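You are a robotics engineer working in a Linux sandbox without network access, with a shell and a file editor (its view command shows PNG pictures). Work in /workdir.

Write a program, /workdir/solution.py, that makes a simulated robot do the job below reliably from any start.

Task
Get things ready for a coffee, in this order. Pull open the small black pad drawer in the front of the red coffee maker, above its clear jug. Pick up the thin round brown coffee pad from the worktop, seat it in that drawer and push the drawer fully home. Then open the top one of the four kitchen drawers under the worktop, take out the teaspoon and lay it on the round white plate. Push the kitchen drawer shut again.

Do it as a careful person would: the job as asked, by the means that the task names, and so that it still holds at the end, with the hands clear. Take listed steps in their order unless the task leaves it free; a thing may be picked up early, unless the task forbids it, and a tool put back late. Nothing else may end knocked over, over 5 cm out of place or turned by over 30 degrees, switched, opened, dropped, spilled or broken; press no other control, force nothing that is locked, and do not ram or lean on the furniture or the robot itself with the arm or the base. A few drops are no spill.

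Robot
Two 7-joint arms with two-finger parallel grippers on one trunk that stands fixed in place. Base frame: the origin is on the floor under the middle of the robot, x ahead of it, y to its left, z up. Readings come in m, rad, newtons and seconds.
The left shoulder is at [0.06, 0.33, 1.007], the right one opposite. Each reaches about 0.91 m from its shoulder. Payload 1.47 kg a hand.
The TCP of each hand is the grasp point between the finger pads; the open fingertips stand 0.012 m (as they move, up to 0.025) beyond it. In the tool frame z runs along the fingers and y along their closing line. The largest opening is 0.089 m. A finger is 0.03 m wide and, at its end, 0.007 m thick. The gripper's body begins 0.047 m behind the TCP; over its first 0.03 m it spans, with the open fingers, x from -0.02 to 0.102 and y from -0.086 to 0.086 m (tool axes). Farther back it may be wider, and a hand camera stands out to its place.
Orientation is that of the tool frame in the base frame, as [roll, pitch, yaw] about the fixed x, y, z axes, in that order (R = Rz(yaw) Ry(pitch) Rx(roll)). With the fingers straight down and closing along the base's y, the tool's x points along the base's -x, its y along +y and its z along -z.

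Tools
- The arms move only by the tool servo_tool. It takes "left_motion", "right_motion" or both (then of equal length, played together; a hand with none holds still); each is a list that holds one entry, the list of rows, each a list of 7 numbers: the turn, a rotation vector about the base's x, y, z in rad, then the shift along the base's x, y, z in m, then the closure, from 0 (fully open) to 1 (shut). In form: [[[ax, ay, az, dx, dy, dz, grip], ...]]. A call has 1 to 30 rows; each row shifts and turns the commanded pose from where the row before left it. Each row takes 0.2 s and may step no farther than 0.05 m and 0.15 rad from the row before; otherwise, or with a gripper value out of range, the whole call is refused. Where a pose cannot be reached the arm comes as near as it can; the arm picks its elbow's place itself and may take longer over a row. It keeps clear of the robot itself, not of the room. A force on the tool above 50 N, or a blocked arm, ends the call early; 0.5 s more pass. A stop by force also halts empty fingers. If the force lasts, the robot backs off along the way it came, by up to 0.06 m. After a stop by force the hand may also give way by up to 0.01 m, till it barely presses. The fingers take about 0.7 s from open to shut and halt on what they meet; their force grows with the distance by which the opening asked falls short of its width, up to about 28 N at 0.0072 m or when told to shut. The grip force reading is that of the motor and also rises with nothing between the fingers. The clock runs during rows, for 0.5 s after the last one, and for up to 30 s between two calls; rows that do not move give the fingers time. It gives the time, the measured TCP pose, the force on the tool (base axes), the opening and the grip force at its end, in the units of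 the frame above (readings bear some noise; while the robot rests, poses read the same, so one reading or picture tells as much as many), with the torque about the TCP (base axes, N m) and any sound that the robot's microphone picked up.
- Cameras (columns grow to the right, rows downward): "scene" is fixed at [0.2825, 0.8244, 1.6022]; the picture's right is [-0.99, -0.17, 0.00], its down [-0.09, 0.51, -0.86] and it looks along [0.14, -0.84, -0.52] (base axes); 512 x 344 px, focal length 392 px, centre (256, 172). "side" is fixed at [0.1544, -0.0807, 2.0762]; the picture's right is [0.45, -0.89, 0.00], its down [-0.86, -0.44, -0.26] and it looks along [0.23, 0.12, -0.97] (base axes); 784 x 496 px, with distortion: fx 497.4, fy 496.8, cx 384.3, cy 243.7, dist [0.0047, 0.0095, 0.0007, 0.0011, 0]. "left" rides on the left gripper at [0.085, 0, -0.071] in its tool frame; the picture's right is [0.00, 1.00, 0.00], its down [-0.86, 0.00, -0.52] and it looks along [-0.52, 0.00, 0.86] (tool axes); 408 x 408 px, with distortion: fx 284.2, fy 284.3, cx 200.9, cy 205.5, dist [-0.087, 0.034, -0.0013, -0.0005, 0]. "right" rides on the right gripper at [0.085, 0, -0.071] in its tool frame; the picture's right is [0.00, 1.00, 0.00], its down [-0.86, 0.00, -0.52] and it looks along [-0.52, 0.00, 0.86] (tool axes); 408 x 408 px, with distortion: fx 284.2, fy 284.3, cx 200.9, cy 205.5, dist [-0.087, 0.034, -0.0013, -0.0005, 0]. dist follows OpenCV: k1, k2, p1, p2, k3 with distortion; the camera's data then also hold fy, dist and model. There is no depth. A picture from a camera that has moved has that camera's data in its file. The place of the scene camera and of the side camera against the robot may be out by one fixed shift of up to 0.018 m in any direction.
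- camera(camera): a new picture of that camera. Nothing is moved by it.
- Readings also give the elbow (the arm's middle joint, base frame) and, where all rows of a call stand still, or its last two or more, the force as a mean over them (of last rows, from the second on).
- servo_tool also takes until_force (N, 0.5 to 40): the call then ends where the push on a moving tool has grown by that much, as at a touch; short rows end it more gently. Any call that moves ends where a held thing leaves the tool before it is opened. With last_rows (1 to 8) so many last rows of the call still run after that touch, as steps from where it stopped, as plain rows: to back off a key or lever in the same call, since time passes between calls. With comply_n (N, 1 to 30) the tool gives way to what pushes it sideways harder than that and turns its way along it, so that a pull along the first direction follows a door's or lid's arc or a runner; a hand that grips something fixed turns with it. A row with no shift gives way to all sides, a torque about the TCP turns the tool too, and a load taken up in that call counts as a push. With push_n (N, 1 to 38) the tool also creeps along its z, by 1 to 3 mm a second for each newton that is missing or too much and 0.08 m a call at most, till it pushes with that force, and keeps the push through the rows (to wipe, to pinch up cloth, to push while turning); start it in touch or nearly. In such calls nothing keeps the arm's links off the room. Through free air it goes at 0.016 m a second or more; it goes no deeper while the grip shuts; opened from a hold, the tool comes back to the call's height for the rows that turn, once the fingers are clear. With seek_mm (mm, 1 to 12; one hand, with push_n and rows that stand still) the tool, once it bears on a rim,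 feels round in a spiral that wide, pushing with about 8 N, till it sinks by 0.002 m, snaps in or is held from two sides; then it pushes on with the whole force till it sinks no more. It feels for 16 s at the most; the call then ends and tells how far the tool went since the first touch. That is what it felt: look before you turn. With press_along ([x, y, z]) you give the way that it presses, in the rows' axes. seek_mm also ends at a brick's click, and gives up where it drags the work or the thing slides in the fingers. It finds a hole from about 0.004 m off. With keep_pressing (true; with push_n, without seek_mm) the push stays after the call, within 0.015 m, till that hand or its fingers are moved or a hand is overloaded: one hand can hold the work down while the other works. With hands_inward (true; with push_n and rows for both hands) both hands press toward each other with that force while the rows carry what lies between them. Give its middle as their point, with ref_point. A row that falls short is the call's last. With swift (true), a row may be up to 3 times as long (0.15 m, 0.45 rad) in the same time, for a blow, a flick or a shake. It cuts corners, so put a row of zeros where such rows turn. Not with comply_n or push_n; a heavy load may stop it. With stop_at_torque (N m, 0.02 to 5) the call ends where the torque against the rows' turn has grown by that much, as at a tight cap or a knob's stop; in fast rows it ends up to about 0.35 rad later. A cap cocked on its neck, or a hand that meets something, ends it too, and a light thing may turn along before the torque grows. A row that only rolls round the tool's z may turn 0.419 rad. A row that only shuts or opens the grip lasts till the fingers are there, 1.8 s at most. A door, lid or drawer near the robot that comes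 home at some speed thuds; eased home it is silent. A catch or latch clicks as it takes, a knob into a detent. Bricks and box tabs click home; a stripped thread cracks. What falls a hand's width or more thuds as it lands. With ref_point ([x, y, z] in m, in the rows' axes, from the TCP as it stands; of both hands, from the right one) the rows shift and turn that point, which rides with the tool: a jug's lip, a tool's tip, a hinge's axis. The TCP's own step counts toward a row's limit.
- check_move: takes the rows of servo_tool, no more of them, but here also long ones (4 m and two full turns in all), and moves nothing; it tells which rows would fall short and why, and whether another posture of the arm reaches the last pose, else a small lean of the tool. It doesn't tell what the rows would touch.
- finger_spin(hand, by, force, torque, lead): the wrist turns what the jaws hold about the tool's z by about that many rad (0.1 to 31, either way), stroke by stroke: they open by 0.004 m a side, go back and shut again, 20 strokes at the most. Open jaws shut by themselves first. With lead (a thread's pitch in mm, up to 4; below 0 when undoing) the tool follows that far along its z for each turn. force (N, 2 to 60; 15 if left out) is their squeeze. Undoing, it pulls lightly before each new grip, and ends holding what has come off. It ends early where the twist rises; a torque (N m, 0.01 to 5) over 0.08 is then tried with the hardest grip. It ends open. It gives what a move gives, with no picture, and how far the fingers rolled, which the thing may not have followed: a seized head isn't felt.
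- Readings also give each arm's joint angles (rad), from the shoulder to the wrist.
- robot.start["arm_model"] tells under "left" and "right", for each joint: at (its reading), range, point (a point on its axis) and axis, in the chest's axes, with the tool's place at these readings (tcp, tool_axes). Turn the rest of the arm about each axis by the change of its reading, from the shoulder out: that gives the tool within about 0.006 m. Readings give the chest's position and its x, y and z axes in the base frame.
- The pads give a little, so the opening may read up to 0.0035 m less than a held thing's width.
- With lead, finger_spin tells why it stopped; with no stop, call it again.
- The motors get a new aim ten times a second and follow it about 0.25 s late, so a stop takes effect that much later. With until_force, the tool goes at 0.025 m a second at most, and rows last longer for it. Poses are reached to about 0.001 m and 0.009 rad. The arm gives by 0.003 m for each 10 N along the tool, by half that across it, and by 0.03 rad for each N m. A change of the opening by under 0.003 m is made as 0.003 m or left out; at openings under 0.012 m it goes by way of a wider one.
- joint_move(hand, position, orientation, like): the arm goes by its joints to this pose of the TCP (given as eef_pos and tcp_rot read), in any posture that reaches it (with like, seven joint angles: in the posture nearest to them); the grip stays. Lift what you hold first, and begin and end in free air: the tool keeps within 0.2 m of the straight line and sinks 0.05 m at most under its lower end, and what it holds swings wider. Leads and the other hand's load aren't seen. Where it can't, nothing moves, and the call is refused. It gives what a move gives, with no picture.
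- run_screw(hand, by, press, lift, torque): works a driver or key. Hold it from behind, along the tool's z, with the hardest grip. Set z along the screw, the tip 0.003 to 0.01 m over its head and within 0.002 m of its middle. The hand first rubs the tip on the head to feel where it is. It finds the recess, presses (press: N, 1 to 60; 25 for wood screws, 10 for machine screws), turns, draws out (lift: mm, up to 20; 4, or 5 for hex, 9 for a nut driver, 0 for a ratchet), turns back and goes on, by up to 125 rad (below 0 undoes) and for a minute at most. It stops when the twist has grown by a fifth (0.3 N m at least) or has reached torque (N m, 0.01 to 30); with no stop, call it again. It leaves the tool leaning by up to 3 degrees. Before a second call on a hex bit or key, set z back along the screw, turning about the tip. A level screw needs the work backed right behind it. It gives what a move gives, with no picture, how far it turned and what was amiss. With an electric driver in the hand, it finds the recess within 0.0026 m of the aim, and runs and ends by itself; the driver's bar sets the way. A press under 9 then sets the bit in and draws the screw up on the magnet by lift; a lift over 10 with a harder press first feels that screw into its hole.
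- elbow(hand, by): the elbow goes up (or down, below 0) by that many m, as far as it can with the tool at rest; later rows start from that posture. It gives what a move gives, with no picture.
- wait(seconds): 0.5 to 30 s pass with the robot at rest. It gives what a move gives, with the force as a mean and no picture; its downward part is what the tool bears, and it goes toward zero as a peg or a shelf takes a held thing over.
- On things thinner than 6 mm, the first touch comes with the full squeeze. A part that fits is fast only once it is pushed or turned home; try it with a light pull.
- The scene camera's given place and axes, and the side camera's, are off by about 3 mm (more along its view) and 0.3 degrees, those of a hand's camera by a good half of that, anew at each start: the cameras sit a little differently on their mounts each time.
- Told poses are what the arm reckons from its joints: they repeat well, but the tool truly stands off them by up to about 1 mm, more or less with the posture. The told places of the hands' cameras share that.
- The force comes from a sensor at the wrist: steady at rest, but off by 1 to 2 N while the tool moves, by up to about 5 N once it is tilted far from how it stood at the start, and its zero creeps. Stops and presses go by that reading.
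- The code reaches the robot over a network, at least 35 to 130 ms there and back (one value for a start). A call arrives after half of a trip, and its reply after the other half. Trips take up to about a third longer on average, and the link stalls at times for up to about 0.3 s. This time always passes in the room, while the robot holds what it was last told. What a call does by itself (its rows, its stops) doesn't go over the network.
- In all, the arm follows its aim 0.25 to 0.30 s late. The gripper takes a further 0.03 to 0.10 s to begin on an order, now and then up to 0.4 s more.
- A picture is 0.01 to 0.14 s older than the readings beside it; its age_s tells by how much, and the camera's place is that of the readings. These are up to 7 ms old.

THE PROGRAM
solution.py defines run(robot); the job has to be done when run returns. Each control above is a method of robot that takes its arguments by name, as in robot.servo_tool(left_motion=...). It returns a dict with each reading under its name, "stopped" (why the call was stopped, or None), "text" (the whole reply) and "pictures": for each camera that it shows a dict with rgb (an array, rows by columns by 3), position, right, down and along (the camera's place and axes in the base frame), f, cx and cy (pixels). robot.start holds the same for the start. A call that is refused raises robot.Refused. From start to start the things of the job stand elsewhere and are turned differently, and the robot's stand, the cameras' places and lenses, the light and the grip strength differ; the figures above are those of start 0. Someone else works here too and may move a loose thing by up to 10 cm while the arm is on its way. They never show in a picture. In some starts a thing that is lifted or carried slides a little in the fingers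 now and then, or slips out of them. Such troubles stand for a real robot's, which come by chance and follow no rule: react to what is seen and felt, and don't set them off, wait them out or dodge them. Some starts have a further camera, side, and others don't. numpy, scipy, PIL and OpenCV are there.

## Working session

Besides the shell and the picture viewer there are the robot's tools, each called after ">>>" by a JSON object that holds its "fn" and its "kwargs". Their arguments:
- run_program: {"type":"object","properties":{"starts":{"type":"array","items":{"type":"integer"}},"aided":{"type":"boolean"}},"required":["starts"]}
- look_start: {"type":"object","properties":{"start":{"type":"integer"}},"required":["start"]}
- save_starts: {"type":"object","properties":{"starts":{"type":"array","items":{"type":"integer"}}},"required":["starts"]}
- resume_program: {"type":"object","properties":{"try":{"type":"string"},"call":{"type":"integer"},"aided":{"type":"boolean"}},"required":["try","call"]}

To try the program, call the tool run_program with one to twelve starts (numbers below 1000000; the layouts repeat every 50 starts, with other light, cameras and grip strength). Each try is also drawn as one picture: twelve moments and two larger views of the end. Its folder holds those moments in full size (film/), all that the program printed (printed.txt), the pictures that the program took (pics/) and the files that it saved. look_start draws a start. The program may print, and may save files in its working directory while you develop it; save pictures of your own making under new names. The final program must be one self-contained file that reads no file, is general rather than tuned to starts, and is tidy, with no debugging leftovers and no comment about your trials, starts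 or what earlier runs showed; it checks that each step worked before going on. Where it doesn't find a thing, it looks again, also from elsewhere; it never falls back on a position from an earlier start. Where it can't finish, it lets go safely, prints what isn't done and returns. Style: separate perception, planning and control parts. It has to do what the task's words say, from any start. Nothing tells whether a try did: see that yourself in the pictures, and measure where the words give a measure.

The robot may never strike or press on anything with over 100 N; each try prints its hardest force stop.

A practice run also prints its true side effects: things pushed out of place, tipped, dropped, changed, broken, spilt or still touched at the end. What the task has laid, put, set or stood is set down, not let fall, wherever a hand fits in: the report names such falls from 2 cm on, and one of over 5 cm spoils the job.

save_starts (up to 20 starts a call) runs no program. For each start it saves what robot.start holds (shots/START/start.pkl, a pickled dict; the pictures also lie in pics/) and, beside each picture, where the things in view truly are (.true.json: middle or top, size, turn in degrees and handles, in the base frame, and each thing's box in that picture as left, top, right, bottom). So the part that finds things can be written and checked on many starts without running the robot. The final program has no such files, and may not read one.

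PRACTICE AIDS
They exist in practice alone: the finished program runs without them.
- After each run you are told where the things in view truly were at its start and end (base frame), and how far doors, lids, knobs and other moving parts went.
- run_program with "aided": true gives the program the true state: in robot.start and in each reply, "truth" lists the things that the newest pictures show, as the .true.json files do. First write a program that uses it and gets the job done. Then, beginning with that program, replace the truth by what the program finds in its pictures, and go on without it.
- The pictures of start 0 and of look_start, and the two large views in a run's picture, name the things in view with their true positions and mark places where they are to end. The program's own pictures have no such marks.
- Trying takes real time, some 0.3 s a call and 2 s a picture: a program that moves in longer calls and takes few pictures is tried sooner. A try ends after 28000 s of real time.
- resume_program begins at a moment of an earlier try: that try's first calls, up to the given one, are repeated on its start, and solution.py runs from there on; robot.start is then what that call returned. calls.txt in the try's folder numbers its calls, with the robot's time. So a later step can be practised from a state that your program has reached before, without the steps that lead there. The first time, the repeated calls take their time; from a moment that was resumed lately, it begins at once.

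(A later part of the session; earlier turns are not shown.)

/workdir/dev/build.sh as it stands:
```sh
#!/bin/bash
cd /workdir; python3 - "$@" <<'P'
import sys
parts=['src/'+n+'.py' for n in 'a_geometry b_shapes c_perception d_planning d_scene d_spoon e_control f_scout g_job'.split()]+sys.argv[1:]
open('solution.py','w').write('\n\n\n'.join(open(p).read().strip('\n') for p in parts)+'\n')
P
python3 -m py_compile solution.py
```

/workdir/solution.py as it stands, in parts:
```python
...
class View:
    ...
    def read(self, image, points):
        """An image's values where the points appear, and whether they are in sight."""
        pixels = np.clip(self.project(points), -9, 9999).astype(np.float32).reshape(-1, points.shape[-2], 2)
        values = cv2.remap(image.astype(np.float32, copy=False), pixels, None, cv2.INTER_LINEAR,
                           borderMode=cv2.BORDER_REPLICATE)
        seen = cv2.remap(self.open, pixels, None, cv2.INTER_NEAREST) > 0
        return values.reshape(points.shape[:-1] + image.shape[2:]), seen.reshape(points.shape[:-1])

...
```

```bash
cd /workdir && cat src/d_planning.py src/d_spoon.py; python3 - <<'E'
import ast,re,collections
s=open('solution.py').read(); t=ast.parse(s)
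names=set()
for n in ast.walk(t):
    if isinstance(n,(ast.FunctionDef,ast.ClassDef)): names.add(n.name)
    elif isinstance(n,ast.Name) and isinstance(n.ctx,ast.Store) and n.id.isupper(): names.add(n.id)
    elif isinstance(n,ast.alias): names.add((n.asname or n.name).split('.')[0])
print('unused:',[n for n in names if len(re.findall(r'\b'+n+r'\b',s))<2])
E
```

```text
# ======================================================================================
# Planning: postures and paths that are in reach and keep clear
# ======================================================================================

class Chain:
    """Kinematics of one arm, for many postures at once."""

    def __init__(self, start, hand):
        model = start["arm_model"][hand]
        chest, axes = np.array(start["chest position"]), np.array(start["chest axes"])
        self.rest = np.array(model["at"])
        self.points = np.array(model["point"]) @ axes + chest
        self.axes = np.array(model["axis"]) @ axes
        self.axes /= np.linalg.norm(self.axes, axis=1, keepdims=True)
        self.tool = Pose(np.array(model["tcp"]) @ axes + chest, (np.array(model["tool_axes"]) @ axes).T)
        self.shoulder = self.points[0]
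        self.skew = np.cross(np.eye(3)[None], self.axes[:, None])
        self.low, self.high = np.array(model["range"]).T
        self.high[3], self.low[5], self.high[5] = 2.85, -1.25, 2.7  # folded further, the arm meets itself

    def forward(self, postures):
        """Tool poses, and the points and axes of the joints."""
        angles = (postures - self.rest)[..., None, None]
        turns = np.eye(3) + np.sin(angles) * self.skew + (1 - np.cos(angles)) * (self.skew @ self.skew)
        rotation, shift = np.broadcast_to(np.eye(3), turns.shape[:-3] + (3, 3)), 0.0
        points, axes = [], []
        for joint in range(7):
            points.append(rotation @ self.points[joint] + shift)
            axes.append(rotation @ self.axes[joint])
            rotation = rotation @ turns[..., joint, :, :]
            shift = points[-1] - rotation @ self.points[joint]
        tool = Pose(rotation @ self.tool.position + shift, rotation @ self.tool.axes)
        return tool, np.stack(points, -2), np.stack(axes, -2)

    def solve(self, goals, postures, rounds):
        """Move the joints by the least amount towards the goals, as the arm's own servo does."""
        for done in range(rounds + 1):
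            tool, points, axes = self.forward(postures)
            twist = Rotation.from_matrix(goals.axes @ tool.axes.swapaxes(-1, -2)).as_rotvec()
            error = np.concatenate([goals.position - tool.position, 0.3 * twist], -1)
            if done == rounds:
                return postures, np.linalg.norm(error, axis=-1)
            jacobian = np.concatenate([np.cross(axes, tool.position[:, None] - points), 0.3 * axes], -1)
            gram = jacobian.swapaxes(-1, -2) @ jacobian + 1e-4 * np.eye(6)
            step = (jacobian @ np.linalg.solve(gram, error[..., None]))[..., 0]
            step *= np.minimum(1, 0.4 / (np.abs(step).max(-1, keepdims=True) + 1e-9))
            postures = np.clip(postures + step, self.low, self.high)

    def seeds(self, target, count, generator):
        """Assorted postures with the elbow high that face the target."""
        seeds = generator.normal([0, -0.1, 0, 1.7, 0, 1.2, 0], [0.6, 0.4, 0.7, 0.4, 0.8, 0.6, 0], (count, 7))
        seeds[:, 0] += bearing(target - self.shoulder) * np.sign(self.axes[0, 2])
        seeds[:, 6] = np.linspace(-2.6, 2.6, count)
        return np.clip(seeds, self.low, self.high)

    def balls(self, postures, width):
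        """Middles and radii of balls that cover the hand and the moving links."""
        tool, points, _ = self.forward(postures)
        hand = hand_balls(width)
        shoulder, elbow, wrist = points[..., 0, :], points[..., 3, :], points[..., 5, :]
        links = [wrist, 0.75 * wrist + 0.25 * elbow, 0.5 * (wrist + elbow), 0.25 * wrist + 0.75 * elbow,
                 elbow, 0.7 * elbow + 0.3 * shoulder]
        return (np.concatenate([tool.carry(hand[:, :3]), np.stack(links, -2)], -2),
                np.concatenate([hand[:, 3], [0.085, 0.075, 0.08, 0.09, 0.10, 0.085]]))

    def column(self, radius):
        return Box(Frame(self.shoulder, 0.0), (-radius, -radius, -0.27), (radius, radius, radius - 0.01))


@dataclass
class Option:
    """One way to do a step: tool poses to pass in straight lines, and what speaks against it."""
    hand: str
    poses: list
    width: float
    penalty: float = 0.0
    notes: dict = field(default_factory=dict)


class Planner:
    """Ranks options, and finds joint routes to their first poses."""
    SEEDS = 9
    COMFORT = 0.03
    LINKS = 6  # the last balls are those of the links, the others the hand's

    def __init__(self, start):
        self.chains = {hand: Chain(start, hand) for hand in HANDS}
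        self.generator = np.random.default_rng(0)
        self.parked = {}

    def clearances(self, hand, postures, width, boxes, joints):
        """Free distance of each ball of the arm from the boxes, the stand and the other arm."""
        middles, radii = self.chains[hand].balls(postures, width)
        other = other_than(hand)
        free = distances(middles, [*boxes, *STAND, self.chains[hand].column(0.06), self.chains[other].column(0.095)])
        others, sizes = self.chains[other].balls(joints[other], FULL_OPENING)
        for middle, size in zip(others, sizes):
            if size > 0.03:
                free = np.minimum(free, np.linalg.norm(middles - middle, axis=-1) - size - 0.02)
        free = np.minimum(free, np.linalg.norm(middles - others[:-self.LINKS].mean(0), axis=-1) - 0.13)
        return free - radii

    def paths(self, options, posture):
        """The ways in which one hand's arm passes smoothly through options: their numbers, and the postures."""
        chain = self.chains[options[0].hand]
        seeds = np.vstack([posture, chain.seeds(options[0].poses[0].position, self.SEEDS, self.generator)])
        which = np.repeat(np.arange(len(options)), len(seeds))
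        positions = np.array([[pose.position for pose in option.poses] for option in options])
        axes = np.array([[pose.axes for pose in option.poses] for option in options])
        postures, error = chain.solve(Pose(positions[which, 0], axes[which, 0]), np.tile(seeds, (len(options), 1)), 30)
        which, path = which[error < 5e-4], postures[error < 5e-4, None]
        for leg in range(positions.shape[1] - 1):
            shifts = positions[:, leg + 1] - positions[:, leg]
            twists = Rotation.from_matrix(axes[:, leg + 1] @ axes[:, leg].swapaxes(-1, -2)).as_rotvec()
            steps = 1 + int(np.max([np.linalg.norm(shifts, axis=1) / 0.025, np.linalg.norm(twists, axis=1) / 0.1]))
            for share in np.linspace(0, 1, steps + 1)[1:]:
                if not len(which):
                    break
                goals = Pose((positions[:, leg] + share * shifts)[which],
                             (Rotation.from_rotvec(share * twists).as_matrix() @ axes[:, leg])[which])
                postures, error = chain.solve(goals, path[:, -1], 3)
                smooth = (error < 1e-3) & (np.abs(postures - path[:, -1]).max(1) < 0.35)
                which, path = which[smooth], np.concatenate([path, postures[:, None]], 1)[smooth]
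        return which, path

    def rate(self, options, boxes, joints):
        """(cost, option, first posture) for every workable posture of one hand's options."""
        hand, chain = options[0].hand, self.chains[options[0].hand]
        which, path = self.paths(options, joints[hand])
        if not len(which):
            return []
        slack = np.minimum(path - chain.low, chain.high - path).min(1)
        free = self.clearances(hand, path, options[0].width, boxes, joints).min(1)
        travel = np.abs(path[:, 0] - joints[hand]) @ [1, 1, 0.7, 0.7, 0.4, 0.4, 0.25]
        tightness = np.square(np.maximum(0, 1 - free / self.COMFORT))
        cost = (3.0 * tightness[:, :-self.LINKS].max(1) + 3.0 * tightness[:, -self.LINKS:].sum(1)
                + 3.0 * np.square(np.maximum(0, 1 - slack / 0.4)).sum(1)
                + 3.0 * np.square(np.maximum(0, 1 - path[:, :, 3].min(1) / 0.9))
                + 0.25 * travel + 0.2 * np.abs(path[:, :, 2]).max(1))
        workable = (slack.min(1) > 0.08) & (free.min(1) > 0.002) & (path[:, :, 3].min(1) > 0.45)
        return [(cost[i] + options[which[i]].penalty, options[which[i]], path[i, 0]) for i in np.flatnonzero(workable)]

    def route(self, hand, goal, width, boxes, joints, roundabout=False):
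        """Postures that lead to the goal posture on a clear way, or None."""
        chain, start = self.chains[hand], joints[hand]
        wanted = np.minimum(self.clearances(hand, np.array([start, goal]), width, boxes, joints).min(0) - 0.005, 0.035)

        def clear(starts, goals):
            shares = np.linspace(0, 1, 25)[:, None, None]
            free = self.clearances(hand, starts + shares * (goals - starts), width, boxes, joints)
            return (free >= wanted).all(axis=(0, 2))

        if not roundabout and clear(start[None], goal[None])[0]:
            return [goal]
        for spread in (0.25, 0.5, 0.9)[roundabout:]:
            shares = self.generator.uniform(0, 1, (150, 7))
            vias = start + shares * (goal - start) + self.generator.normal(0, spread, (150, 7))
            vias = np.clip(vias, chain.low + 0.2, chain.high - 0.2)
            vias = vias[clear(start[None], vias)]
            vias = vias[clear(vias, goal[None])]
            if len(vias):
                lengths = np.linalg.norm(vias - start, axis=1) + np.linalg.norm(vias - goal, axis=1)
                return [vias[np.argmin(lengths)], goal]
        return None

    def ranked(self, options, boxes, joints):
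        """(option, first posture) for all that works, the best first. An idle arm counts as parked."""
        rated = []
        for hand, count in sorted({(option.hand, len(option.poses)) for option in options}):
            alike = [option for option in options if (option.hand, len(option.poses)) == (hand, count)]
            rated += self.rate(alike, boxes, {**joints, **self.parked, hand: joints[hand]})
        return [entry[1:] for entry in sorted(rated, key=lambda entry: entry[0])]

    def holds(self, sketches, joints, count):
        """The holds of the best sketches that are in reach, each once."""
        return list(dict.fromkeys(option.notes["hold"] for option, _ in self.ranked(sketches, [], joints)))[:count]


# ======================================================================================
# Planning: getting the teaspoon out of the drawer
# ======================================================================================

SPOON_OPENING = 0.026
CLEAR_HEIGHT = 0.045  # of the fingertips over the worktop, once they are out of the drawer
CARRY_HEIGHT = 0.085  # so that a spoon which sags in the fingers still passes over the plate's rim
NARROWEST_GAP = 0.078  # of the drawer, through which the fingertips get down to the spoon's arched neck
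WEDGE_DEPTH = 0.035  # of the last part of the way down through such a gap, where the hand rubs on both sides
LANE = TRAY_HALF_WIDTH - 0.08  # no farther from the drawer's middle does the spoon cross the worktop's edge


def hand_clearance(poses, balls, boxes):
    return (distances(poses.carry(balls[:, :3]), boxes) - balls[:, 3]).min(-1)


def stacked(poses):
    return Pose(np.array([pose.position for pose in poses]), np.array([pose.axes for pose in poses]))


def way_out(scene, pose, balls, wedged):
    """Poses from one in the drawer up to the clear height, on the clearest way; or None.

    The hand rises level by level, and between levels may shift across the gap and turn the spoon:
    into line with the gap or, if the hand is wedged in it, front end up."""
    first = pose.shifted(WEDGE_DEPTH * UP) if wedged else pose.backed(0.016 / -pose.axes[2, 2])
    rise = max(0.001, scene.kitchen.origin[2] + CLEAR_HEIGHT - first.carry(balls[:FINGERTIP_BALLS, :3])[:, 2].min())
    rises = np.linspace(0, rise, 2 + int(rise / 0.015))
    shifts, turns = np.arange(-44, 13) * 0.005, rad(np.arange(-9, 10) * 10)
    axes = Rotation.from_rotvec(np.outer(turns, scene.kitchen.axes[:, 1] if wedged else UP)).as_matrix() @ first.axes
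    effort = 0.012 * np.arange(-6, 7)[:, None] ** 2 + 0.24 * np.arange(-1, 2) ** 2
    boxes, costs = scene.obstacles(), []
    for level in rises:
        if costs:
            before = ndimage.grey_erosion(costs[-1], structure=-effort, mode="constant", cval=np.inf)
        else:
            before = np.where((shifts[:, None] == 0) & (turns == 0), 0.0, np.inf)
        cells = np.nonzero(np.isfinite(before))
        free = hand_clearance(Pose(first.position + level * UP + shifts[cells[0], None] * scene.kitchen.inward,
                                   axes[cells[1]]), balls, boxes)
        before[cells] += np.where(free > TIGHTEST, cramp(free), np.inf)
        if not np.isfinite(before).any():
            return None
        costs.append(before)
    way, cell = [], np.unravel_index(costs[-1].argmin(), costs[-1].shape)
    for index in reversed(range(len(rises))):
        way.append(Pose(first.position + rises[index] * UP + shifts[cell[0]] * scene.kitchen.inward, axes[cell[1]]))
        below = np.pad(costs[index - 1], ((6, 6), (1, 1)), constant_values=np.inf)
        steps = below[cell[0]:cell[0] + 13, cell[1]:cell[1] + 3] + effort
        cell = np.add(cell, np.unravel_index(steps.argmin(), effort.shape)) - (6, 1)
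    return [pose] + way[::-1]


def rest_of(way, pose):
    """The poses of a rising or falling way that still lie ahead of this pose."""
    sign = np.sign(way[-1].position[2] - way[0].position[2])
    return [ahead for ahead in way[:-1] if sign * (ahead.position[2] - pose.position[2]) > 0.003] + way[-1:]


class Pinch(namedtuple("Pinch", "along lean side roll twist wedged", defaults=[False])):
    """A hold on the spoon: so far from its middle, leaning along it and to its side.

    With a twist, the closing fingers first turn the spoon by that much."""

    def held(self, spoon):
        """Where the spoon lies once the fingers have shut on it."""
        return Frame(spoon.to_base((self.along, 0, 0)), spoon.heading + self.twist).moved((-self.along, 0, 0))

    def pose(self, held):
        axes = Rotation.from_rotvec(self.side * held.inward).as_matrix() @ tool_axes(held.heading, self.lean, self.roll)
        ahead = 0.6 * FINGER_HALF_WIDTH * np.cos(self.lean) * np.clip(self.lean / rad(25), -1, 1)
        tips = (self.along + ahead, 0.005 * np.tan(self.side), lowest_corner(axes, SPOON_OPENING))
        return tips_at(held.to_base(tips), axes, SPOON_OPENING)

    def penalty(self):
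        return 30 * abs(self.along + 0.012) + abs(self.lean) + 3 * abs(self.side) + 4 * abs(self.twist)


def pinches_with(leans, sides, twists):
    """All pinches of the spoon's handle with these angles, in degrees."""
    return [Pinch(*values)
            for values in product((-0.012, -0.028, 0.005), rad(leans), rad(sides), rad([0, 180]), rad(twists))]


PLAIN_PINCHES = pinches_with([0, -15, 15, -30, 30], [0], [0])
AWKWARD_PINCHES = pinches_with(range(-40, 41, 10), range(-16, 17, 8), range(-24, 25, 12))


def wedged_pinch(scene, spoon):
    """A pinch through a gap that is hardly wider than the hand, and the frame in which it will hold the spoon.

    The hand stands square to the drawer and leans back, so that the drawer's front passes between its body and its
    camera. That leaves it one place across the gap; None if the spoon's handle does not cross that place."""
    kitchen, slack = scene.kitchen, scene.gap() - NARROWEST_GAP
    inward = spoon.inward @ kitchen.inward
    facing = np.sign(inward)
    pinch = Pinch(0.0, facing * np.interp(slack, (0.006, 0.018), rad([25, 17])), 0.0, np.arccos(facing), 0.0, True)
    heading = kitchen.heading + pinch.roll
    place = -kitchen.to_local(pinch.pose(Frame(kitchen.origin, heading)).carry(HAND_BACK))[0, 0] - 0.001 - slack / 4
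    along = (place - kitchen.to_local(spoon.origin)[0]) / inward
    if abs(inward) < np.cos(rad(50)) or not -0.045 < along < 0.028:
        return None
    crossing = Frame(spoon.to_base((along, 0, 0)), heading)
    room = scene.drawer().to_local(crossing.origin)[0] - TRAY_FRONT - 2 * TIGHTEST
    along = facing * min(facing * along, room - SPOON[-1, 0])
    return crossing.moved((-along, 0, 0)), pinch._replace(along=along)


def pinch_sketches(scene, spoon, pinches, least):
    """Pinches that the hand has room for, each with a rough way to the plate to judge the reach by."""
    poses = [pinch.pose(pinch.held(spoon)) for pinch in pinches]
    free = hand_clearance(stacked(poses), hand_balls(SPOON_OPENING), scene.obstacles() + scene.beside(spoon.origin))
    penalties = np.array([pinch.penalty() for pinch in pinches]) + cramp(free)
    options = []
    for index in [index for index in np.argsort(penalties) if free[index] > least][:60]:
        for hand, swing in product(HANDS, rad([-75, 0, 75])):
            laid = pinches[index].pose(Frame(scene.plate, spoon.heading + swing))
            options.append(Option(hand, [poses[index], poses[index].shifted(0.2 * UP), laid], SPOON_OPENING,
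                                  penalties[index], dict(hold=pinches[index])))
    return options


def carrying_options(scene, spoon, pinch):
    """Go in to the pinch and out again, and carry the spoon to the plate, never over the floor."""
    held = pinch.held(spoon)
    hold = pinch.pose(held)
    outline = held.to_base(SPOON_OUTLINE)
    if pinch.wedged:  # the fingertips stop short of the floor, so the spoon hangs lower in them
        outline = np.vstack([outline, outline - 0.016 * UP])
    outline = (outline - hold.position) @ hold.axes
    balls = hand_balls(SPOON_OPENING)
    if scene.in_drawer(spoon.origin):
        way = way_out(scene, hold, np.vstack([balls, np.pad(outline, ((0, 0), (0, 1)))]), pinch.wedged)
    else:
        way = [hold.shifted(rise * UP) for rise in (0, 0.025, CLEAR_HEIGHT)]
    if way is None:
        return []
    free, turned, options = way[pinch.wedged:], hold.gap_to(way[-1])[1][2], []
    top = Pose(way[-1].position + (CARRY_HEIGHT - CLEAR_HEIGHT) * UP, hold.turned(turned).axes)
    penalty = pinch.penalty() + cramp(hand_clearance(stacked(free), balls, scene.obstacles()).min())
    x, _, z = scene.handle.to_local(top.position)
    lane = np.clip(scene.handle.to_local(scene.plate)[1], -LANE, LANE)
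    crossing = scene.handle.to_base([(-0.04, lane, z), (0.06, lane, z)]) if x < 0 else []
    for hand, swing in product(HANDS, rad(np.arange(-120, 121, 20))):
        heading = held.heading + turned + swing
        laid = pinch.pose(Frame(scene.plate, heading))
        stops = [top.position, *crossing, np.append(laid.position[:2], top.position[2])]
        carry = [Pose(stop, top.axes).turned(angle) for stop, angle in zip(stops, np.linspace(0, swing, len(stops)))]
        options.append(Option(hand, free[::-1] + free[1:] + carry + [laid], SPOON_OPENING, penalty + 0.3 * abs(swing),
                              dict(hold=pinch, way=way, carry=carry, heading=heading)))
    return options


unused: ['run']
```

```bash
cd /workdir && dev/build.sh && cp -r src old/src_069 && cp solution.py old/solution_069.py && grep -c "truth\|pickle\|open(" solution.py; md5sum solution.py; python3 -c "
import random; r=random.SystemRandom(); print([r.randrange(2000,900000) for _ in range(12)])"
```

```text
2
e9258ee50a83fb526e823c3d17d56507  solution.py
[89157, 78013, 699128, 418148, 471729, 734581, 184357, 57933, 531712, 815959, 35482, 213665]
```

```bash
cd /workdir && grep -n "truth\|pickle\|open(" solution.py
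```

```text
1880:    def basket_is_open(self):
2007:    def drawer_is_open(self):
```

>>> {"fn": "run_program", "kwargs": {"starts": [89157,78013,699128,418148,471729,734581,184357,57933,531712,815959,35482,213665], "aided": false}}

```text
start 89157: the program ran to its end; ended at 355 s after 216 calls; force stops 0; side effects: none; picture: runs/069_start89157/film.png
truly, at the start (base frame, m): coffee maker pad drawer middle [0.814, 0.0, 1.09], slid to -0.0 (shut 0.0, open 0.115); coffee pad middle [0.687, 0.125, 0.915], turned 51.0 degrees; coffee basket top [0.825, 0.0, 1.083], turned -90.0 degrees; top cooker side unit drawer middle [0.775, 0.193, 0.778], slid to 0.0 (shut 0.0, open 0.475); plate 2h top [0.615, -0.104, 0.915], turned -171.0 degrees
truly, at the end (base frame, m): coffee maker pad drawer middle [0.814, 0.001, 1.09], slid to 0.0 (shut 0.0, open 0.115); coffee pad middle [0.827, 0.001, 1.089], turned 28.0 degrees; top cooker side unit drawer middle [0.775, 0.193, 0.778], slid to 0.0001 (shut 0.0, open 0.475); teaspoon middle [0.616, -0.105, 0.927], turned 46.0 degrees; plate 2h top [0.615, -0.104, 0.915], turned -171.0 degrees
truly, parts that move: coffee maker pad drawer slides from 0 (shut) to 115 (open) mm: -0 at the start, -0 to 111.1 on the way, 0 at the end; top cooker side unit drawer slides from 0 (shut) to 475 (open) mm: 0 at the start, 0 to 400.3 on the way, 0.1 at the end; coffee maker switch turns from -10 (shut) to 10 (open) degrees: -10 at the start, -10 to -10 on the way, -10 at the end; coffee maker socket switch turns from -10 (shut) to 10 (open) degrees: 10 at the start, 10 to 10 on the way, 10 at the end; toaster browning dial turns from 0 (shut) to 250 (open) degrees: 100 at the start, 100 to 100 on the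 way, 100 at the end; toaster cancel button slides from 0 (shut) to 2 (open) mm: -0 at the start, -0 to -0 on the way, -0 at the end; toaster lever slides from 0 (shut) to 76 (open) mm: -0 at the start, -0 to -0 on the way, -0 at the end; second cooker side unit drawer slides from 0 (shut) to 475 (open) mm: 0 at the start, 0 to 0 on the way, 0 at the end
The pad is in the coffee maker and the teaspoon is on the plate.

start 78013: the program ran to its end; ended at 338 s after 208 calls; force stops 0; side effects: none; picture: runs/069_start78013/film.png
truly, at the start (base frame, m): coffee maker pad drawer middle [0.814, -0.05, 1.09], slid to -0.0 (shut 0.0, open 0.115); coffee pad middle [0.623, 0.066, 0.915], turned -124.0 degrees; coffee basket top [0.825, -0.05, 1.083], turned -90.0 degrees; top cooker side unit drawer middle [0.775, 0.143, 0.778], slid to 0.0 (shut 0.0, open 0.475); plate 2h top [0.65, -0.22, 0.915], turned 0.0 degrees
truly, at the end (base frame, m): coffee maker pad drawer middle [0.814, -0.051, 1.09], slid to 0.0 (shut 0.0, open 0.115); coffee pad middle [0.825, -0.05, 1.089], turned -122.0 degrees; top cooker side unit drawer middle [0.775, 0.143, 0.778], slid to 0.0 (shut 0.0, open 0.475); teaspoon middle [0.654, -0.223, 0.926], turned 158.0 degrees; plate 2h top [0.65, -0.22, 0.915], turned 0.0 degrees
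truly, parts that move: coffee maker pad drawer slides from 0 (shut) to 115 (open) mm: -0 at the start, -0 to 110.4 on the way, 0 at the end; top cooker side unit drawer slides from 0 (shut) to 475 (open) mm: 0 at the start, 0 to 400 on the way, 0 at the end; coffee maker switch turns from -10 (shut) to 10 (open) degrees: -10 at the start, -10 to -10 on the way, -10 at the end; toaster browning dial turns from 0 (shut) to 250 (open) degrees: 100 at the start, 100 to 100 on the way, 100 at the end; coffee maker socket switch turns from -10 (shut) to 10 (open) degrees: 10 at the start, 10 to 10 on the way, 10 at the end; second cooker side unit drawer slides from 0 (shut) to 475 (open) mm: 0 at the start, 0 to 0 on the way, 0 at the end; toaster lever slides from 0 (shut) to 76 (open) mm: -0 at the start, -0 to -0 on the way, -0 at the end; third cooker side unit drawer slides from 0 (shut) to 475 (open) mm: 0 at the start, 0 to 0 on the way, 0 at the end
The pad is in the coffee maker and the teaspoon is on the plate.

start 699128: the program ran to its end; ended at 376 s after 223 calls; force stops 0; side effects: none; picture: runs/069_start699128/film.png
truly, at the start (base frame, m): coffee maker pad drawer middle [0.714, 0.0, 1.09], slid to -0.0 (shut 0.0, open 0.115); coffee pad middle [0.463, 0.114, 0.915], turned 134.0 degrees; coffee basket top [0.725, 0.0, 1.083], turned -90.0 degrees; top cooker side unit drawer middle [0.675, 0.193, 0.778], slid to 0.0 (shut 0.0, open 0.475); plate 2h top [0.55, -0.17, 0.915], turned 0.0 degrees; coffee pad dish middle [0.55, 0.25, 0.922], turned -90.0 degrees; plate middle [0.55, -0.17, 0.921], turned 0.0 degrees
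truly, at the end (base frame, m): coffee maker pad drawer middle [0.714, 0.0, 1.09], slid to 0.0 (shut 0.0, open 0.115); coffee pad middle [0.722, 0.0, 1.089], turned 135.0 degrees; top cooker side unit drawer middle [0.675, 0.193, 0.778], slid to 0.0 (shut 0.0, open 0.475); teaspoon middle [0.553, -0.17, 0.926], turned 179.0 degrees; plate 2h top [0.549, -0.17, 0.915], turned 0.0 degrees
truly, parts that move: coffee maker pad drawer slides from 0 (shut) to 115 (open) mm: -0 at the start, -0 to 109.2 on the way, 0 at the end; top cooker side unit drawer slides from 0 (shut) to 475 (open) mm: 0 at the start, 0 to 299.9 on the way, 0 at the end; egg boiler switch turns from -10 (shut) to 10 (open) degrees: -10 at the start, -10 to -10 on the way, -10 at the end; coffee maker switch turns from -10 (shut) to 10 (open) degrees: -10 at the start, -10 to -10 on the way, -10 at the end; toaster browning dial turns from 0 (shut) to 250 (open) degrees: 100 at the start, 100 to 100 on the way, 100 at the end; toaster lever slides from 0 (shut) to 76 (open) mm: -0 at the start, -0 to -0 on the way, -0 at the end; coffee maker socket switch turns from -10 (shut) to 10 (open) degrees: 10 at the start, 10 to 10 on the way, 10 at the end; second cooker side unit drawer slides from 0 (shut) to 475 (open) mm: 0 at the start, 0 to 0 on the way, 0 at the end
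The pad is in the coffee maker and the teaspoon is on the plate.

start 418148: the program ran to its end; ended at 366 s after 218 calls; force stops 0; side effects: none; picture: runs/069_start418148/film.png
truly, at the start (base frame, m): coffee maker pad drawer middle [0.714, 0.0, 1.09], slid to -0.0 (shut 0.0, open 0.115); coffee pad middle [0.503, 0.103, 0.915], turned -90.0 degrees; coffee basket top [0.725, 0.0, 1.083], turned -90.0 degrees; top cooker side unit drawer middle [0.675, 0.193, 0.778], slid to 0.0 (shut 0.0, open 0.475); plate 2h top [0.55, -0.17, 0.915], turned 0.0 degrees; plate middle [0.55, -0.17, 0.921], turned 0.0 degrees
truly, at the end (base frame, m): coffee maker pad drawer middle [0.714, -0.002, 1.09], slid to 0.0 (shut 0.0, open 0.115); coffee pad middle [0.729, -0.002, 1.089], turned -91.0 degrees; top cooker side unit drawer middle [0.675, 0.193, 0.778], slid to 0.0 (shut 0.0, open 0.475); teaspoon middle [0.551, -0.17, 0.927], turned 172.0 degrees; plate 2h top [0.55, -0.17, 0.915], turned 0.0 degrees
truly, parts that move: coffee maker pad drawer slides from 0 (shut) to 115 (open) mm: -0 at the start, -0 to 111.4 on the way, 0 at the end; top cooker side unit drawer slides from 0 (shut) to 475 (open) mm: 0 at the start, 0 to 299.9 on the way, 0 at the end; egg boiler switch turns from -10 (shut) to 10 (open) degrees: -10 at the start, -10 to -10 on the way, -10 at the end; coffee maker switch turns from -10 (shut) to 10 (open) degrees: -10 at the start, -10 to -10 on the way, -10 at the end; toaster browning dial turns from 0 (shut) to 250 (open) degrees: 100 at the start, 100 to 100 on the way, 100 at the end; toaster lever slides from 0 (shut) to 76 (open) mm: -0 at the start, -0 to -0 on the way, -0 at the end; coffee maker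 socket switch turns from -10 (shut) to 10 (open) degrees: 10 at the start, 10 to 10 on the way, 10 at the end; second cooker side unit drawer slides from 0 (shut) to 475 (open) mm: 0 at the start, 0 to 0 on the way, 0 at the end
The pad is in the coffee maker and the teaspoon is on the plate.

start 471729: the program ran to its end; ended at 367 s after 229 calls; force stops 0; side effects: none; picture: runs/069_start471729/film.png
truly, at the start (base frame, m): coffee maker pad drawer middle [0.714, -0.1, 1.09], slid to -0.0 (shut 0.0, open 0.115); coffee pad middle [0.489, 0.014, 0.915], turned -63.0 degrees; coffee basket top [0.725, -0.1, 1.083], turned -90.0 degrees; top cooker side unit drawer middle [0.675, 0.093, 0.778], slid to 0.0 (shut 0.0, open 0.475); plate 2h top [0.508, -0.325, 0.915], turned 89.0 degrees; coffee pad dish middle [0.55, 0.15, 0.922], turned -90.0 degrees
truly, at the end (base frame, m): coffee maker pad drawer middle [0.714, -0.099, 1.09], slid to 0.0 (shut 0.0, open 0.115); coffee pad middle [0.726, -0.099, 1.089], turned -63.0 degrees; top cooker side unit drawer middle [0.675, 0.093, 0.778], slid to 0.0 (shut 0.0, open 0.475); teaspoon middle [0.512, -0.335, 0.926], turned 51.0 degrees; plate 2h top [0.508, -0.325, 0.915], turned 89.0 degrees
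truly, parts that move: coffee maker pad drawer slides from 0 (shut) to 115 (open) mm: -0 at the start, -0 to 110.2 on the way, 0 at the end; top cooker side unit drawer slides from 0 (shut) to 475 (open) mm: 0 at the start, 0 to 299.6 on the way, 0 at the end; egg boiler switch turns from -10 (shut) to 10 (open) degrees: -10 at the start, -10 to -10 on the way, -10 at the end; coffee maker switch turns from -10 (shut) to 10 (open) degrees: -10 at the start, -10 to -10 on the way, -10 at the end; coffee maker socket switch turns from -10 (shut) to 10 (open) degrees: 10 at the start, 10 to 10 on the way, 10 at the end; toaster browning dial turns from 0 (shut) to 250 (open) degrees: 100 at the start, 100 to 100 on the way, 100 at the end; second cooker side unit drawer slides from 0 (shut) to 475 (open) mm: 0 at the start, 0 to 0 on the way, 0 at the end; toaster lever slides from 0 (shut) to 76 (open) mm: -0 at the start, -0 to -0 on the way, -0 at the end
The pad is in the coffee maker and the teaspoon is on the plate.

start 734581: the program ran to its end; ended at 358 s after 208 calls; force stops 0; side effects: none; picture: runs/069_start734581/film.png
truly, at the start (base frame, m): coffee maker pad drawer middle [0.764, -0.1, 1.09], slid to -0.0 (shut 0.0, open 0.115); coffee pad middle [0.621, 0.003, 0.915], turned -17.0 degrees; coffee basket top [0.775, -0.1, 1.083], turned -90.0 degrees; top cooker side unit drawer middle [0.725, 0.093, 0.778], slid to 0.0 (shut 0.0, open 0.475); plate 2h top [0.6, -0.27, 0.915], turned 0.0 degrees
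truly, at the end (base frame, m): coffee maker pad drawer middle [0.764, -0.1, 1.09], slid to 0.0 (shut 0.0, open 0.115); coffee pad middle [0.777, -0.1, 1.089], turned -14.0 degrees; top cooker side unit drawer middle [0.725, 0.093, 0.778], slid to 0.0 (shut 0.0, open 0.475); teaspoon middle [0.599, -0.27, 0.926], turned -20.0 degrees; plate 2h top [0.6, -0.27, 0.915], turned 0.0 degrees
truly, parts that move: coffee maker pad drawer slides from 0 (shut) to 115 (open) mm: -0 at the start, -0 to 110.9 on the way, 0 at the end; top cooker side unit drawer slides from 0 (shut) to 475 (open) mm: 0 at the start, 0 to 349.2 on the way, 0 at the end; egg boiler switch turns from -10 (shut) to 10 (open) degrees: -10 at the start, -10 to -10 on the way, -10 at the end; coffee maker switch turns from -10 (shut) to 10 (open) degrees: -10 at the start, -10 to -10 on the way, -10 at the end; coffee maker socket switch turns from -10 (shut) to 10 (open) degrees: 10 at the start, 10 to 10 on the way, 10 at the end; toaster browning dial turns from 0 (shut) to 250 (open) degrees: 100 at the start, 100 to 100 on the way, 100 at the end; toaster cancel button slides from 0 (shut) to 2 (open) mm: -0 at the start, -0 to -0 on the way, -0 at the end; toaster lever slides from 0 (shut) to 76 (open) mm: -0 at the start, -0 to -0 on the way, -0 at the end
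The pad is in the coffee maker and the teaspoon is on the plate.

start 184357: the program ran to its end; ended at 392 s after 237 calls; force stops 0; side effects: none; picture: runs/069_start184357/film.png
truly, at the start (base frame, m): coffee maker pad drawer middle [0.814, 0.0, 1.09], slid to -0.0 (shut 0.0, open 0.115); coffee pad middle [0.687, 0.125, 0.915], turned 51.0 degrees; coffee basket top [0.825, 0.0, 1.083], turned -90.0 degrees; top cooker side unit drawer middle [0.775, 0.193, 0.778], slid to 0.0 (shut 0.0, open 0.475); plate 2h top [0.615, -0.104, 0.915], turned -171.0 degrees
truly, at the end (base frame, m): coffee maker pad drawer middle [0.813, -0.002, 1.09], slid to 0.0001 (shut 0.0, open 0.115); coffee pad middle [0.826, -0.006, 1.089], turned 30.0 degrees; top cooker side unit drawer middle [0.775, 0.193, 0.778], slid to 0.0 (shut 0.0, open 0.475); teaspoon middle [0.612, -0.107, 0.926], turned 46.0 degrees; plate 2h top [0.615, -0.104, 0.915], turned -171.0 degrees
truly, parts that move: coffee maker pad drawer slides from 0 (shut) to 115 (open) mm: -0 at the start, -0 to 109.9 on the way, 0.1 at the end; top cooker side unit drawer slides from 0 (shut) to 475 (open) mm: 0 at the start, 0 to 400.5 on the way, 0 at the end; coffee maker switch turns from -10 (shut) to 10 (open) degrees: -10 at the start, -10 to -10 on the way, -10 at the end; toaster browning dial turns from 0 (shut) to 250 (open) degrees: 100 at the start, 100 to 100 on the way, 100 at the end; toaster cancel button slides from 0 (shut) to 2 (open) mm: -0 at the start, -0 to -0 on the way, -0 at the end; toaster lever slides from 0 (shut) to 76 (open) mm: -0 at the start, -0 to -0 on the way, -0 at the end; second cooker side unit drawer slides from 0 (shut) to 475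 (open) mm: 0 at the start, 0 to 0 on the way, 0 at the end; egg boiler switch turns from -10 (shut) to 10 (open) degrees: -10 at the start, -10 to -10 on the way, -10 at the end
Trying to seat the coffee pad in its drawer: the fingers missed the pad.
The pad is in the coffee maker and the teaspoon is on the plate.

start 57933: the program ran to its end; ended at 401 s after 226 calls; force stops 0; side effects: none; picture: runs/069_start57933/film.png
truly, at the start (base frame, m): coffee maker pad drawer middle [0.864, 0.05, 1.09], slid to -0.0 (shut 0.0, open 0.115); coffee pad middle [0.643, 0.182, 0.915], turned -32.0 degrees; coffee basket top [0.875, 0.05, 1.083], turned -90.0 degrees; top cooker side unit drawer middle [0.825, 0.243, 0.778], slid to 0.0 (shut 0.0, open 0.475); plate 2h top [0.655, -0.183, 0.915], turned 0.0 degrees
truly, at the end (base frame, m): coffee maker pad drawer middle [0.864, 0.05, 1.09], slid to 0.0 (shut 0.0, open 0.115); coffee pad middle [0.875, 0.048, 1.089], turned -57.0 degrees; top cooker side unit drawer middle [0.825, 0.243, 0.778], slid to 0.0 (shut 0.0, open 0.475); teaspoon middle [0.654, -0.183, 0.927], turned 11.0 degrees; plate 2h top [0.655, -0.183, 0.915], turned 0.0 degrees
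truly, parts that move: coffee maker pad drawer slides from 0 (shut) to 115 (open) mm: -0 at the start, -0 to 110.4 on the way, 0 at the end; top cooker side unit drawer slides from 0 (shut) to 475 (open) mm: 0 at the start, 0 to 419.5 on the way, 0 at the end; coffee maker switch turns from -10 (shut) to 10 (open) degrees: -10 at the start, -10 to -10 on the way, -10 at the end; coffee maker socket switch turns from -10 (shut) to 10 (open) degrees: 10 at the start, 10 to 10 on the way, 10 at the end; toaster browning dial turns from 0 (shut) to 250 (open) degrees: 100 at the start, 100 to 100 on the way, 100 at the end; second cooker side unit drawer slides from 0 (shut) to 475 (open) mm: 0 at the start, 0 to 0 on the way, 0 at the end; toaster lever slides from 0 (shut) to 76 (open) mm: -0 at the start, -0 to -0 on the way, -0 at the end; toaster cancel button slides from 0 (shut) to 2 (open) mm: -0 at the start, -0 to -0 on the way, -0 at the end
The pad is in the coffee maker and the teaspoon is on the plate.

start 531712: the program ran to its end; ended at 337 s after 212 calls; force stops 0; side effects: none; picture: runs/069_start531712/film.png
truly, at the start (base frame, m): coffee maker pad drawer middle [0.764, -0.05, 1.09], slid to -0.0 (shut 0.0, open 0.115); coffee pad middle [0.577, 0.082, 0.915], turned 28.0 degrees; coffee basket top [0.775, -0.05, 1.083], turned -90.0 degrees; top cooker side unit drawer middle [0.725, 0.143, 0.778], slid to 0.0 (shut 0.0, open 0.475); plate 2h top [0.567, -0.293, 0.915], turned -175.0 degrees
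truly, at the end (base frame, m): coffee maker pad drawer middle [0.763, -0.05, 1.09], slid to 0.0 (shut 0.0, open 0.115); coffee pad middle [0.776, -0.05, 1.089], turned -15.0 degrees; top cooker side unit drawer middle [0.725, 0.143, 0.778], slid to 0.0 (shut 0.0, open 0.475); teaspoon middle [0.566, -0.297, 0.926], turned 72.0 degrees; plate 2h top [0.567, -0.293, 0.915], turned -175.0 degrees
truly, parts that move: coffee maker pad drawer slides from 0 (shut) to 115 (open) mm: -0 at the start, -0 to 108.7 on the way, 0 at the end; top cooker side unit drawer slides from 0 (shut) to 475 (open) mm: 0 at the start, 0 to 347.5 on the way, 0 at the end; egg boiler switch turns from -10 (shut) to 10 (open) degrees: -10 at the start, -10 to -10 on the way, -10 at the end; coffee maker switch turns from -10 (shut) to 10 (open) degrees: -10 at the start, -10 to -10 on the way, -10 at the end; toaster browning dial turns from 0 (shut) to 250 (open) degrees: 100 at the start, 100 to 100 on the way, 100 at the end; toaster lever slides from 0 (shut) to 76 (open) mm: -0 at the start, -0 to -0 on the way, -0 at the end; coffee maker socket switch turns from -10 (shut) to 10 (open) degrees: 10 at the start, 10 to 10 on the way, 10 at the end; second cooker side unit drawer slides from 0 (shut) to 475 (open) mm: 0 at the start, 0 to 0 on the way, 0 at the end
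The pad is in the coffee maker and the teaspoon is on the plate.

start 815959: the program ran to its end; ended at 339 s after 205 calls; force stops 0; side effects: none; picture: runs/069_start815959/film.png
truly, at the start (base frame, m): coffee maker pad drawer middle [0.814, -0.1, 1.09], slid to -0.0 (shut 0.0, open 0.115); coffee pad middle [0.604, 0.04, 0.915], turned 12.0 degrees; coffee basket top [0.825, -0.1, 1.083], turned -90.0 degrees; top cooker side unit drawer middle [0.775, 0.093, 0.778], slid to 0.0 (shut 0.0, open 0.475); plate 2h top [0.65, -0.27, 0.915], turned 0.0 degrees
truly, at the end (base frame, m): coffee maker pad drawer middle [0.814, -0.098, 1.09], slid to 0.0 (shut 0.0, open 0.115); coffee pad middle [0.824, -0.095, 1.089], turned -56.0 degrees; top cooker side unit drawer middle [0.775, 0.093, 0.778], slid to 0.0 (shut 0.0, open 0.475); teaspoon middle [0.649, -0.271, 0.927], turned 126.0 degrees; plate 2h top [0.648, -0.27, 0.915], turned 0.0 degrees
truly, parts that move: coffee maker pad drawer slides from 0 (shut) to 115 (open) mm: -0 at the start, -0 to 110.6 on the way, 0 at the end; top cooker side unit drawer slides from 0 (shut) to 475 (open) mm: 0 at the start, 0 to 396.5 on the way, 0 at the end; toaster lever slides from 0 (shut) to 76 (open) mm: -0 at the start, -0 to -0 on the way, -0 at the end; toaster browning dial turns from 0 (shut) to 250 (open) degrees: 100 at the start, 100 to 100 on the way, 100 at the end; toaster cancel button slides from 0 (shut) to 2 (open) mm: -0 at the start, -0 to -0 on the way, -0 at the end; coffee maker switch turns from -10 (shut) to 10 (open) degrees: -10 at the start, -10 to -10 on the way, -10 at the end; coffee maker socket switch turns from -10 (shut) to 10 (open) degrees: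 10 at the start, 10 to 10 on the way, 10 at the end; second cooker side unit drawer slides from 0 (shut) to 475 (open) mm: 0 at the start, 0 to 0 on the way, 0 at the end
The pad is in the coffee maker and the teaspoon is on the plate.

start 35482: the program ran to its end; ended at 1015 s after 552 calls; force stops 0; side effects: none; picture: runs/069_start35482/film.png
truly, at the start (base frame, m): coffee maker pad drawer middle [0.505, -0.575, 1.09], slid to -0.0 (shut 0.0, open 0.115); coffee pad middle [0.482, -0.36, 0.915], turned -49.0 degrees; top cooker side unit drawer middle [0.614, -0.411, 0.778], slid to 0.0 (shut 0.0, open 0.475); plate 2h top [0.269, -0.58, 0.915], turned -45.0 degrees; plate middle [0.269, -0.58, 0.921], turned -45.0 degrees; coffee maker switch middle [0.379, -0.647, 0.943], turned to -10.0 degrees (shut -10.0, open 10.0); egg boiler switch middle [0.13, -0.854, 0.943], turned to -10.0 degrees (shut -10.0, open 10.0); egg boiler lid middle [0.198, -0.933, 1.023], turned -135.0 degrees; coffee maker tank middle [0.458, -0.723, 1.01], turned -135.0 degrees
truly, at the end (base frame, m): coffee maker pad drawer middle [0.506, -0.575, 1.09], slid to 0.0 (shut 0.0, open 0.115); coffee pad middle [0.514, -0.584, 1.089], turned 18.0 degrees; top cooker side unit drawer middle [0.614, -0.411, 0.778], slid to 0.0 (shut 0.0, open 0.475); plate 2h top [0.269, -0.579, 0.915], turned -45.0 degrees; plate middle [0.269, -0.579, 0.921], turned -45.0 degrees; coffee maker switch middle [0.38, -0.646, 0.943], turned to -10.0 degrees (shut -10.0, open 10.0); egg boiler switch middle [0.13, -0.854, 0.943], turned to -10.0 degrees (shut -10.0, open 10.0); egg boiler lid middle [0.198, -0.933, 1.023], turned -135.0 degrees; coffee maker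 tank middle [0.458, -0.722, 1.01], turned -135.0 degrees; coffee jug middle [0.499, -0.568, 0.992], turned -135.0 degrees
truly, parts that move: coffee maker pad drawer slides from 0 (shut) to 115 (open) mm: -0 at the start, -0 to 111.1 on the way, 0 at the end; top cooker side unit drawer slides from 0 (shut) to 475 (open) mm: 0 at the start, 0 to 141.4 on the way, 0 at the end; coffee maker switch turns from -10 (shut) to 10 (open) degrees: -10 at the start, -10 to -10 on the way, -10 at the end; egg boiler switch turns from -10 (shut) to 10 (open) degrees: -10 at the start, -10 to -10 on the way, -10 at the end; toaster browning dial turns from 0 (shut) to 250 (open) degrees: 100 at the start, 100 to 100 on the way, 100 at the end; coffee maker socket switch turns from -10 (shut) to 10 (open) degrees: 10 at the start, 10 to 10 on the way, 10 at the end; toaster cancel button slides from 0 (shut) to 2 (open) mm: -0 at the start, -0 to -0 on the way, -0 at the end; toaster lever slides from 0 (shut) to 76 (open) mm: -0 at the start, -0 to -0 on the way, -0 at the end
Trying to lay the teaspoon on the plate: the fingers missed the teaspoon.
Trying to lay the teaspoon on the plate: the fingers missed the teaspoon.
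Trying to lay the teaspoon on the plate: the fingers missed the teaspoon.
Trying to lay the teaspoon on the plate: the fingers missed the teaspoon.
Trying to lay the teaspoon on the plate: the fingers missed the teaspoon.
Trying to lay the teaspoon on the plate: the fingers missed the teaspoon.
Trying to lay the teaspoon on the plate: the fingers missed the teaspoon.
Trying to lay the teaspoon on the plate: the fingers missed the teaspoon.
Trying to lay the teaspoon on the plate: the fingers missed the teaspoon.
Trying to lay the teaspoon on the plate: the fingers missed the teaspoon.
Not done: lay the teaspoon on the plate.

start 213665: the program ran to its end; ended at 353 s after 214 calls; force stops 0; side effects: none; picture: runs/069_start213665/film.png
truly, at the start (base frame, m): coffee maker pad drawer middle [0.764, -0.05, 1.09], slid to -0.0 (shut 0.0, open 0.115); coffee pad middle [0.636, 0.067, 0.915], turned 118.0 degrees; coffee basket top [0.775, -0.05, 1.083], turned -90.0 degrees; top cooker side unit drawer middle [0.725, 0.143, 0.778], slid to 0.0 (shut 0.0, open 0.475); plate 2h top [0.573, -0.208, 0.915], turned 99.0 degrees
truly, at the end (base frame, m): coffee maker pad drawer middle [0.764, -0.05, 1.09], slid to 0.0 (shut 0.0, open 0.115); coffee pad middle [0.774, -0.05, 1.089], turned 118.0 degrees; top cooker side unit drawer middle [0.725, 0.143, 0.778], slid to 0.0 (shut 0.0, open 0.475); teaspoon middle [0.569, -0.206, 0.926], turned -28.0 degrees; plate 2h top [0.573, -0.208, 0.915], turned 99.0 degrees
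truly, parts that move: coffee maker pad drawer slides from 0 (shut) to 115 (open) mm: -0 at the start, -0 to 109.6 on the way, 0 at the end; top cooker side unit drawer slides from 0 (shut) to 475 (open) mm: 0 at the start, 0 to 348.2 on the way, 0 at the end; coffee maker switch turns from -10 (shut) to 10 (open) degrees: -10 at the start, -10 to -10 on the way, -10 at the end; toaster browning dial turns from 0 (shut) to 250 (open) degrees: 100 at the start, 100 to 100 on the way, 100 at the end; toaster lever slides from 0 (shut) to 76 (open) mm: -0 at the start, -0 to -0 on the way, -0 at the end; coffee maker socket switch turns from -10 (shut) to 10 (open) degrees: 10 at the start, 10 to 10 on the way, 10 at the end; second cooker side unit drawer slides from 0 (shut) to 475 (open) mm: 0 at the start, 0 to 0 on the way, 0 at the end; egg boiler switch turns from -10 (shut) to 10 (open) degrees: -10 at the start, -10 to -10 on the way, -10 at the end
The pad is in the coffee maker and the teaspoon is on the plate.
```

```bash
cd /workdir && md5sum solution.py old/solution_069.py runs/069_start213665/solution.py && awk 'length>120' solution.py | wc -l && ls runs | tail -13 && for d in runs/069_*; do echo "$d: $(grep -ciE 'thud|left the tool' $d/calls.txt)"; done; head -5 runs/069_start35482/calls.txt | cut -c1-200
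```

```text
e9258ee50a83fb526e823c3d17d56507  solution.py
e9258ee50a83fb526e823c3d17d56507  old/solution_069.py
e9258ee50a83fb526e823c3d17d56507  runs/069_start213665/solution.py
0
068_start879792
069_start184357
069_start213665
069_start35482
069_start418148
069_start471729
069_start531712
069_start57933
069_start699128
069_start734581
069_start78013
069_start815959
069_start89157
runs/069_start184357: 0
runs/069_start213665: 0
runs/069_start35482: 0
runs/069_start418148: 0
runs/069_start471729: 0
runs/069_start531712: 0
runs/069_start57933: 0
runs/069_start699128: 0
runs/069_start734581: 0
runs/069_start78013: 0
runs/069_start815959: 0
runs/069_start89157: 0
1 0.8 s servo_tool
2 0.9 s camera
3 2.0 s servo_tool
4 2.0 s camera
5 2.9 s servo_tool
```

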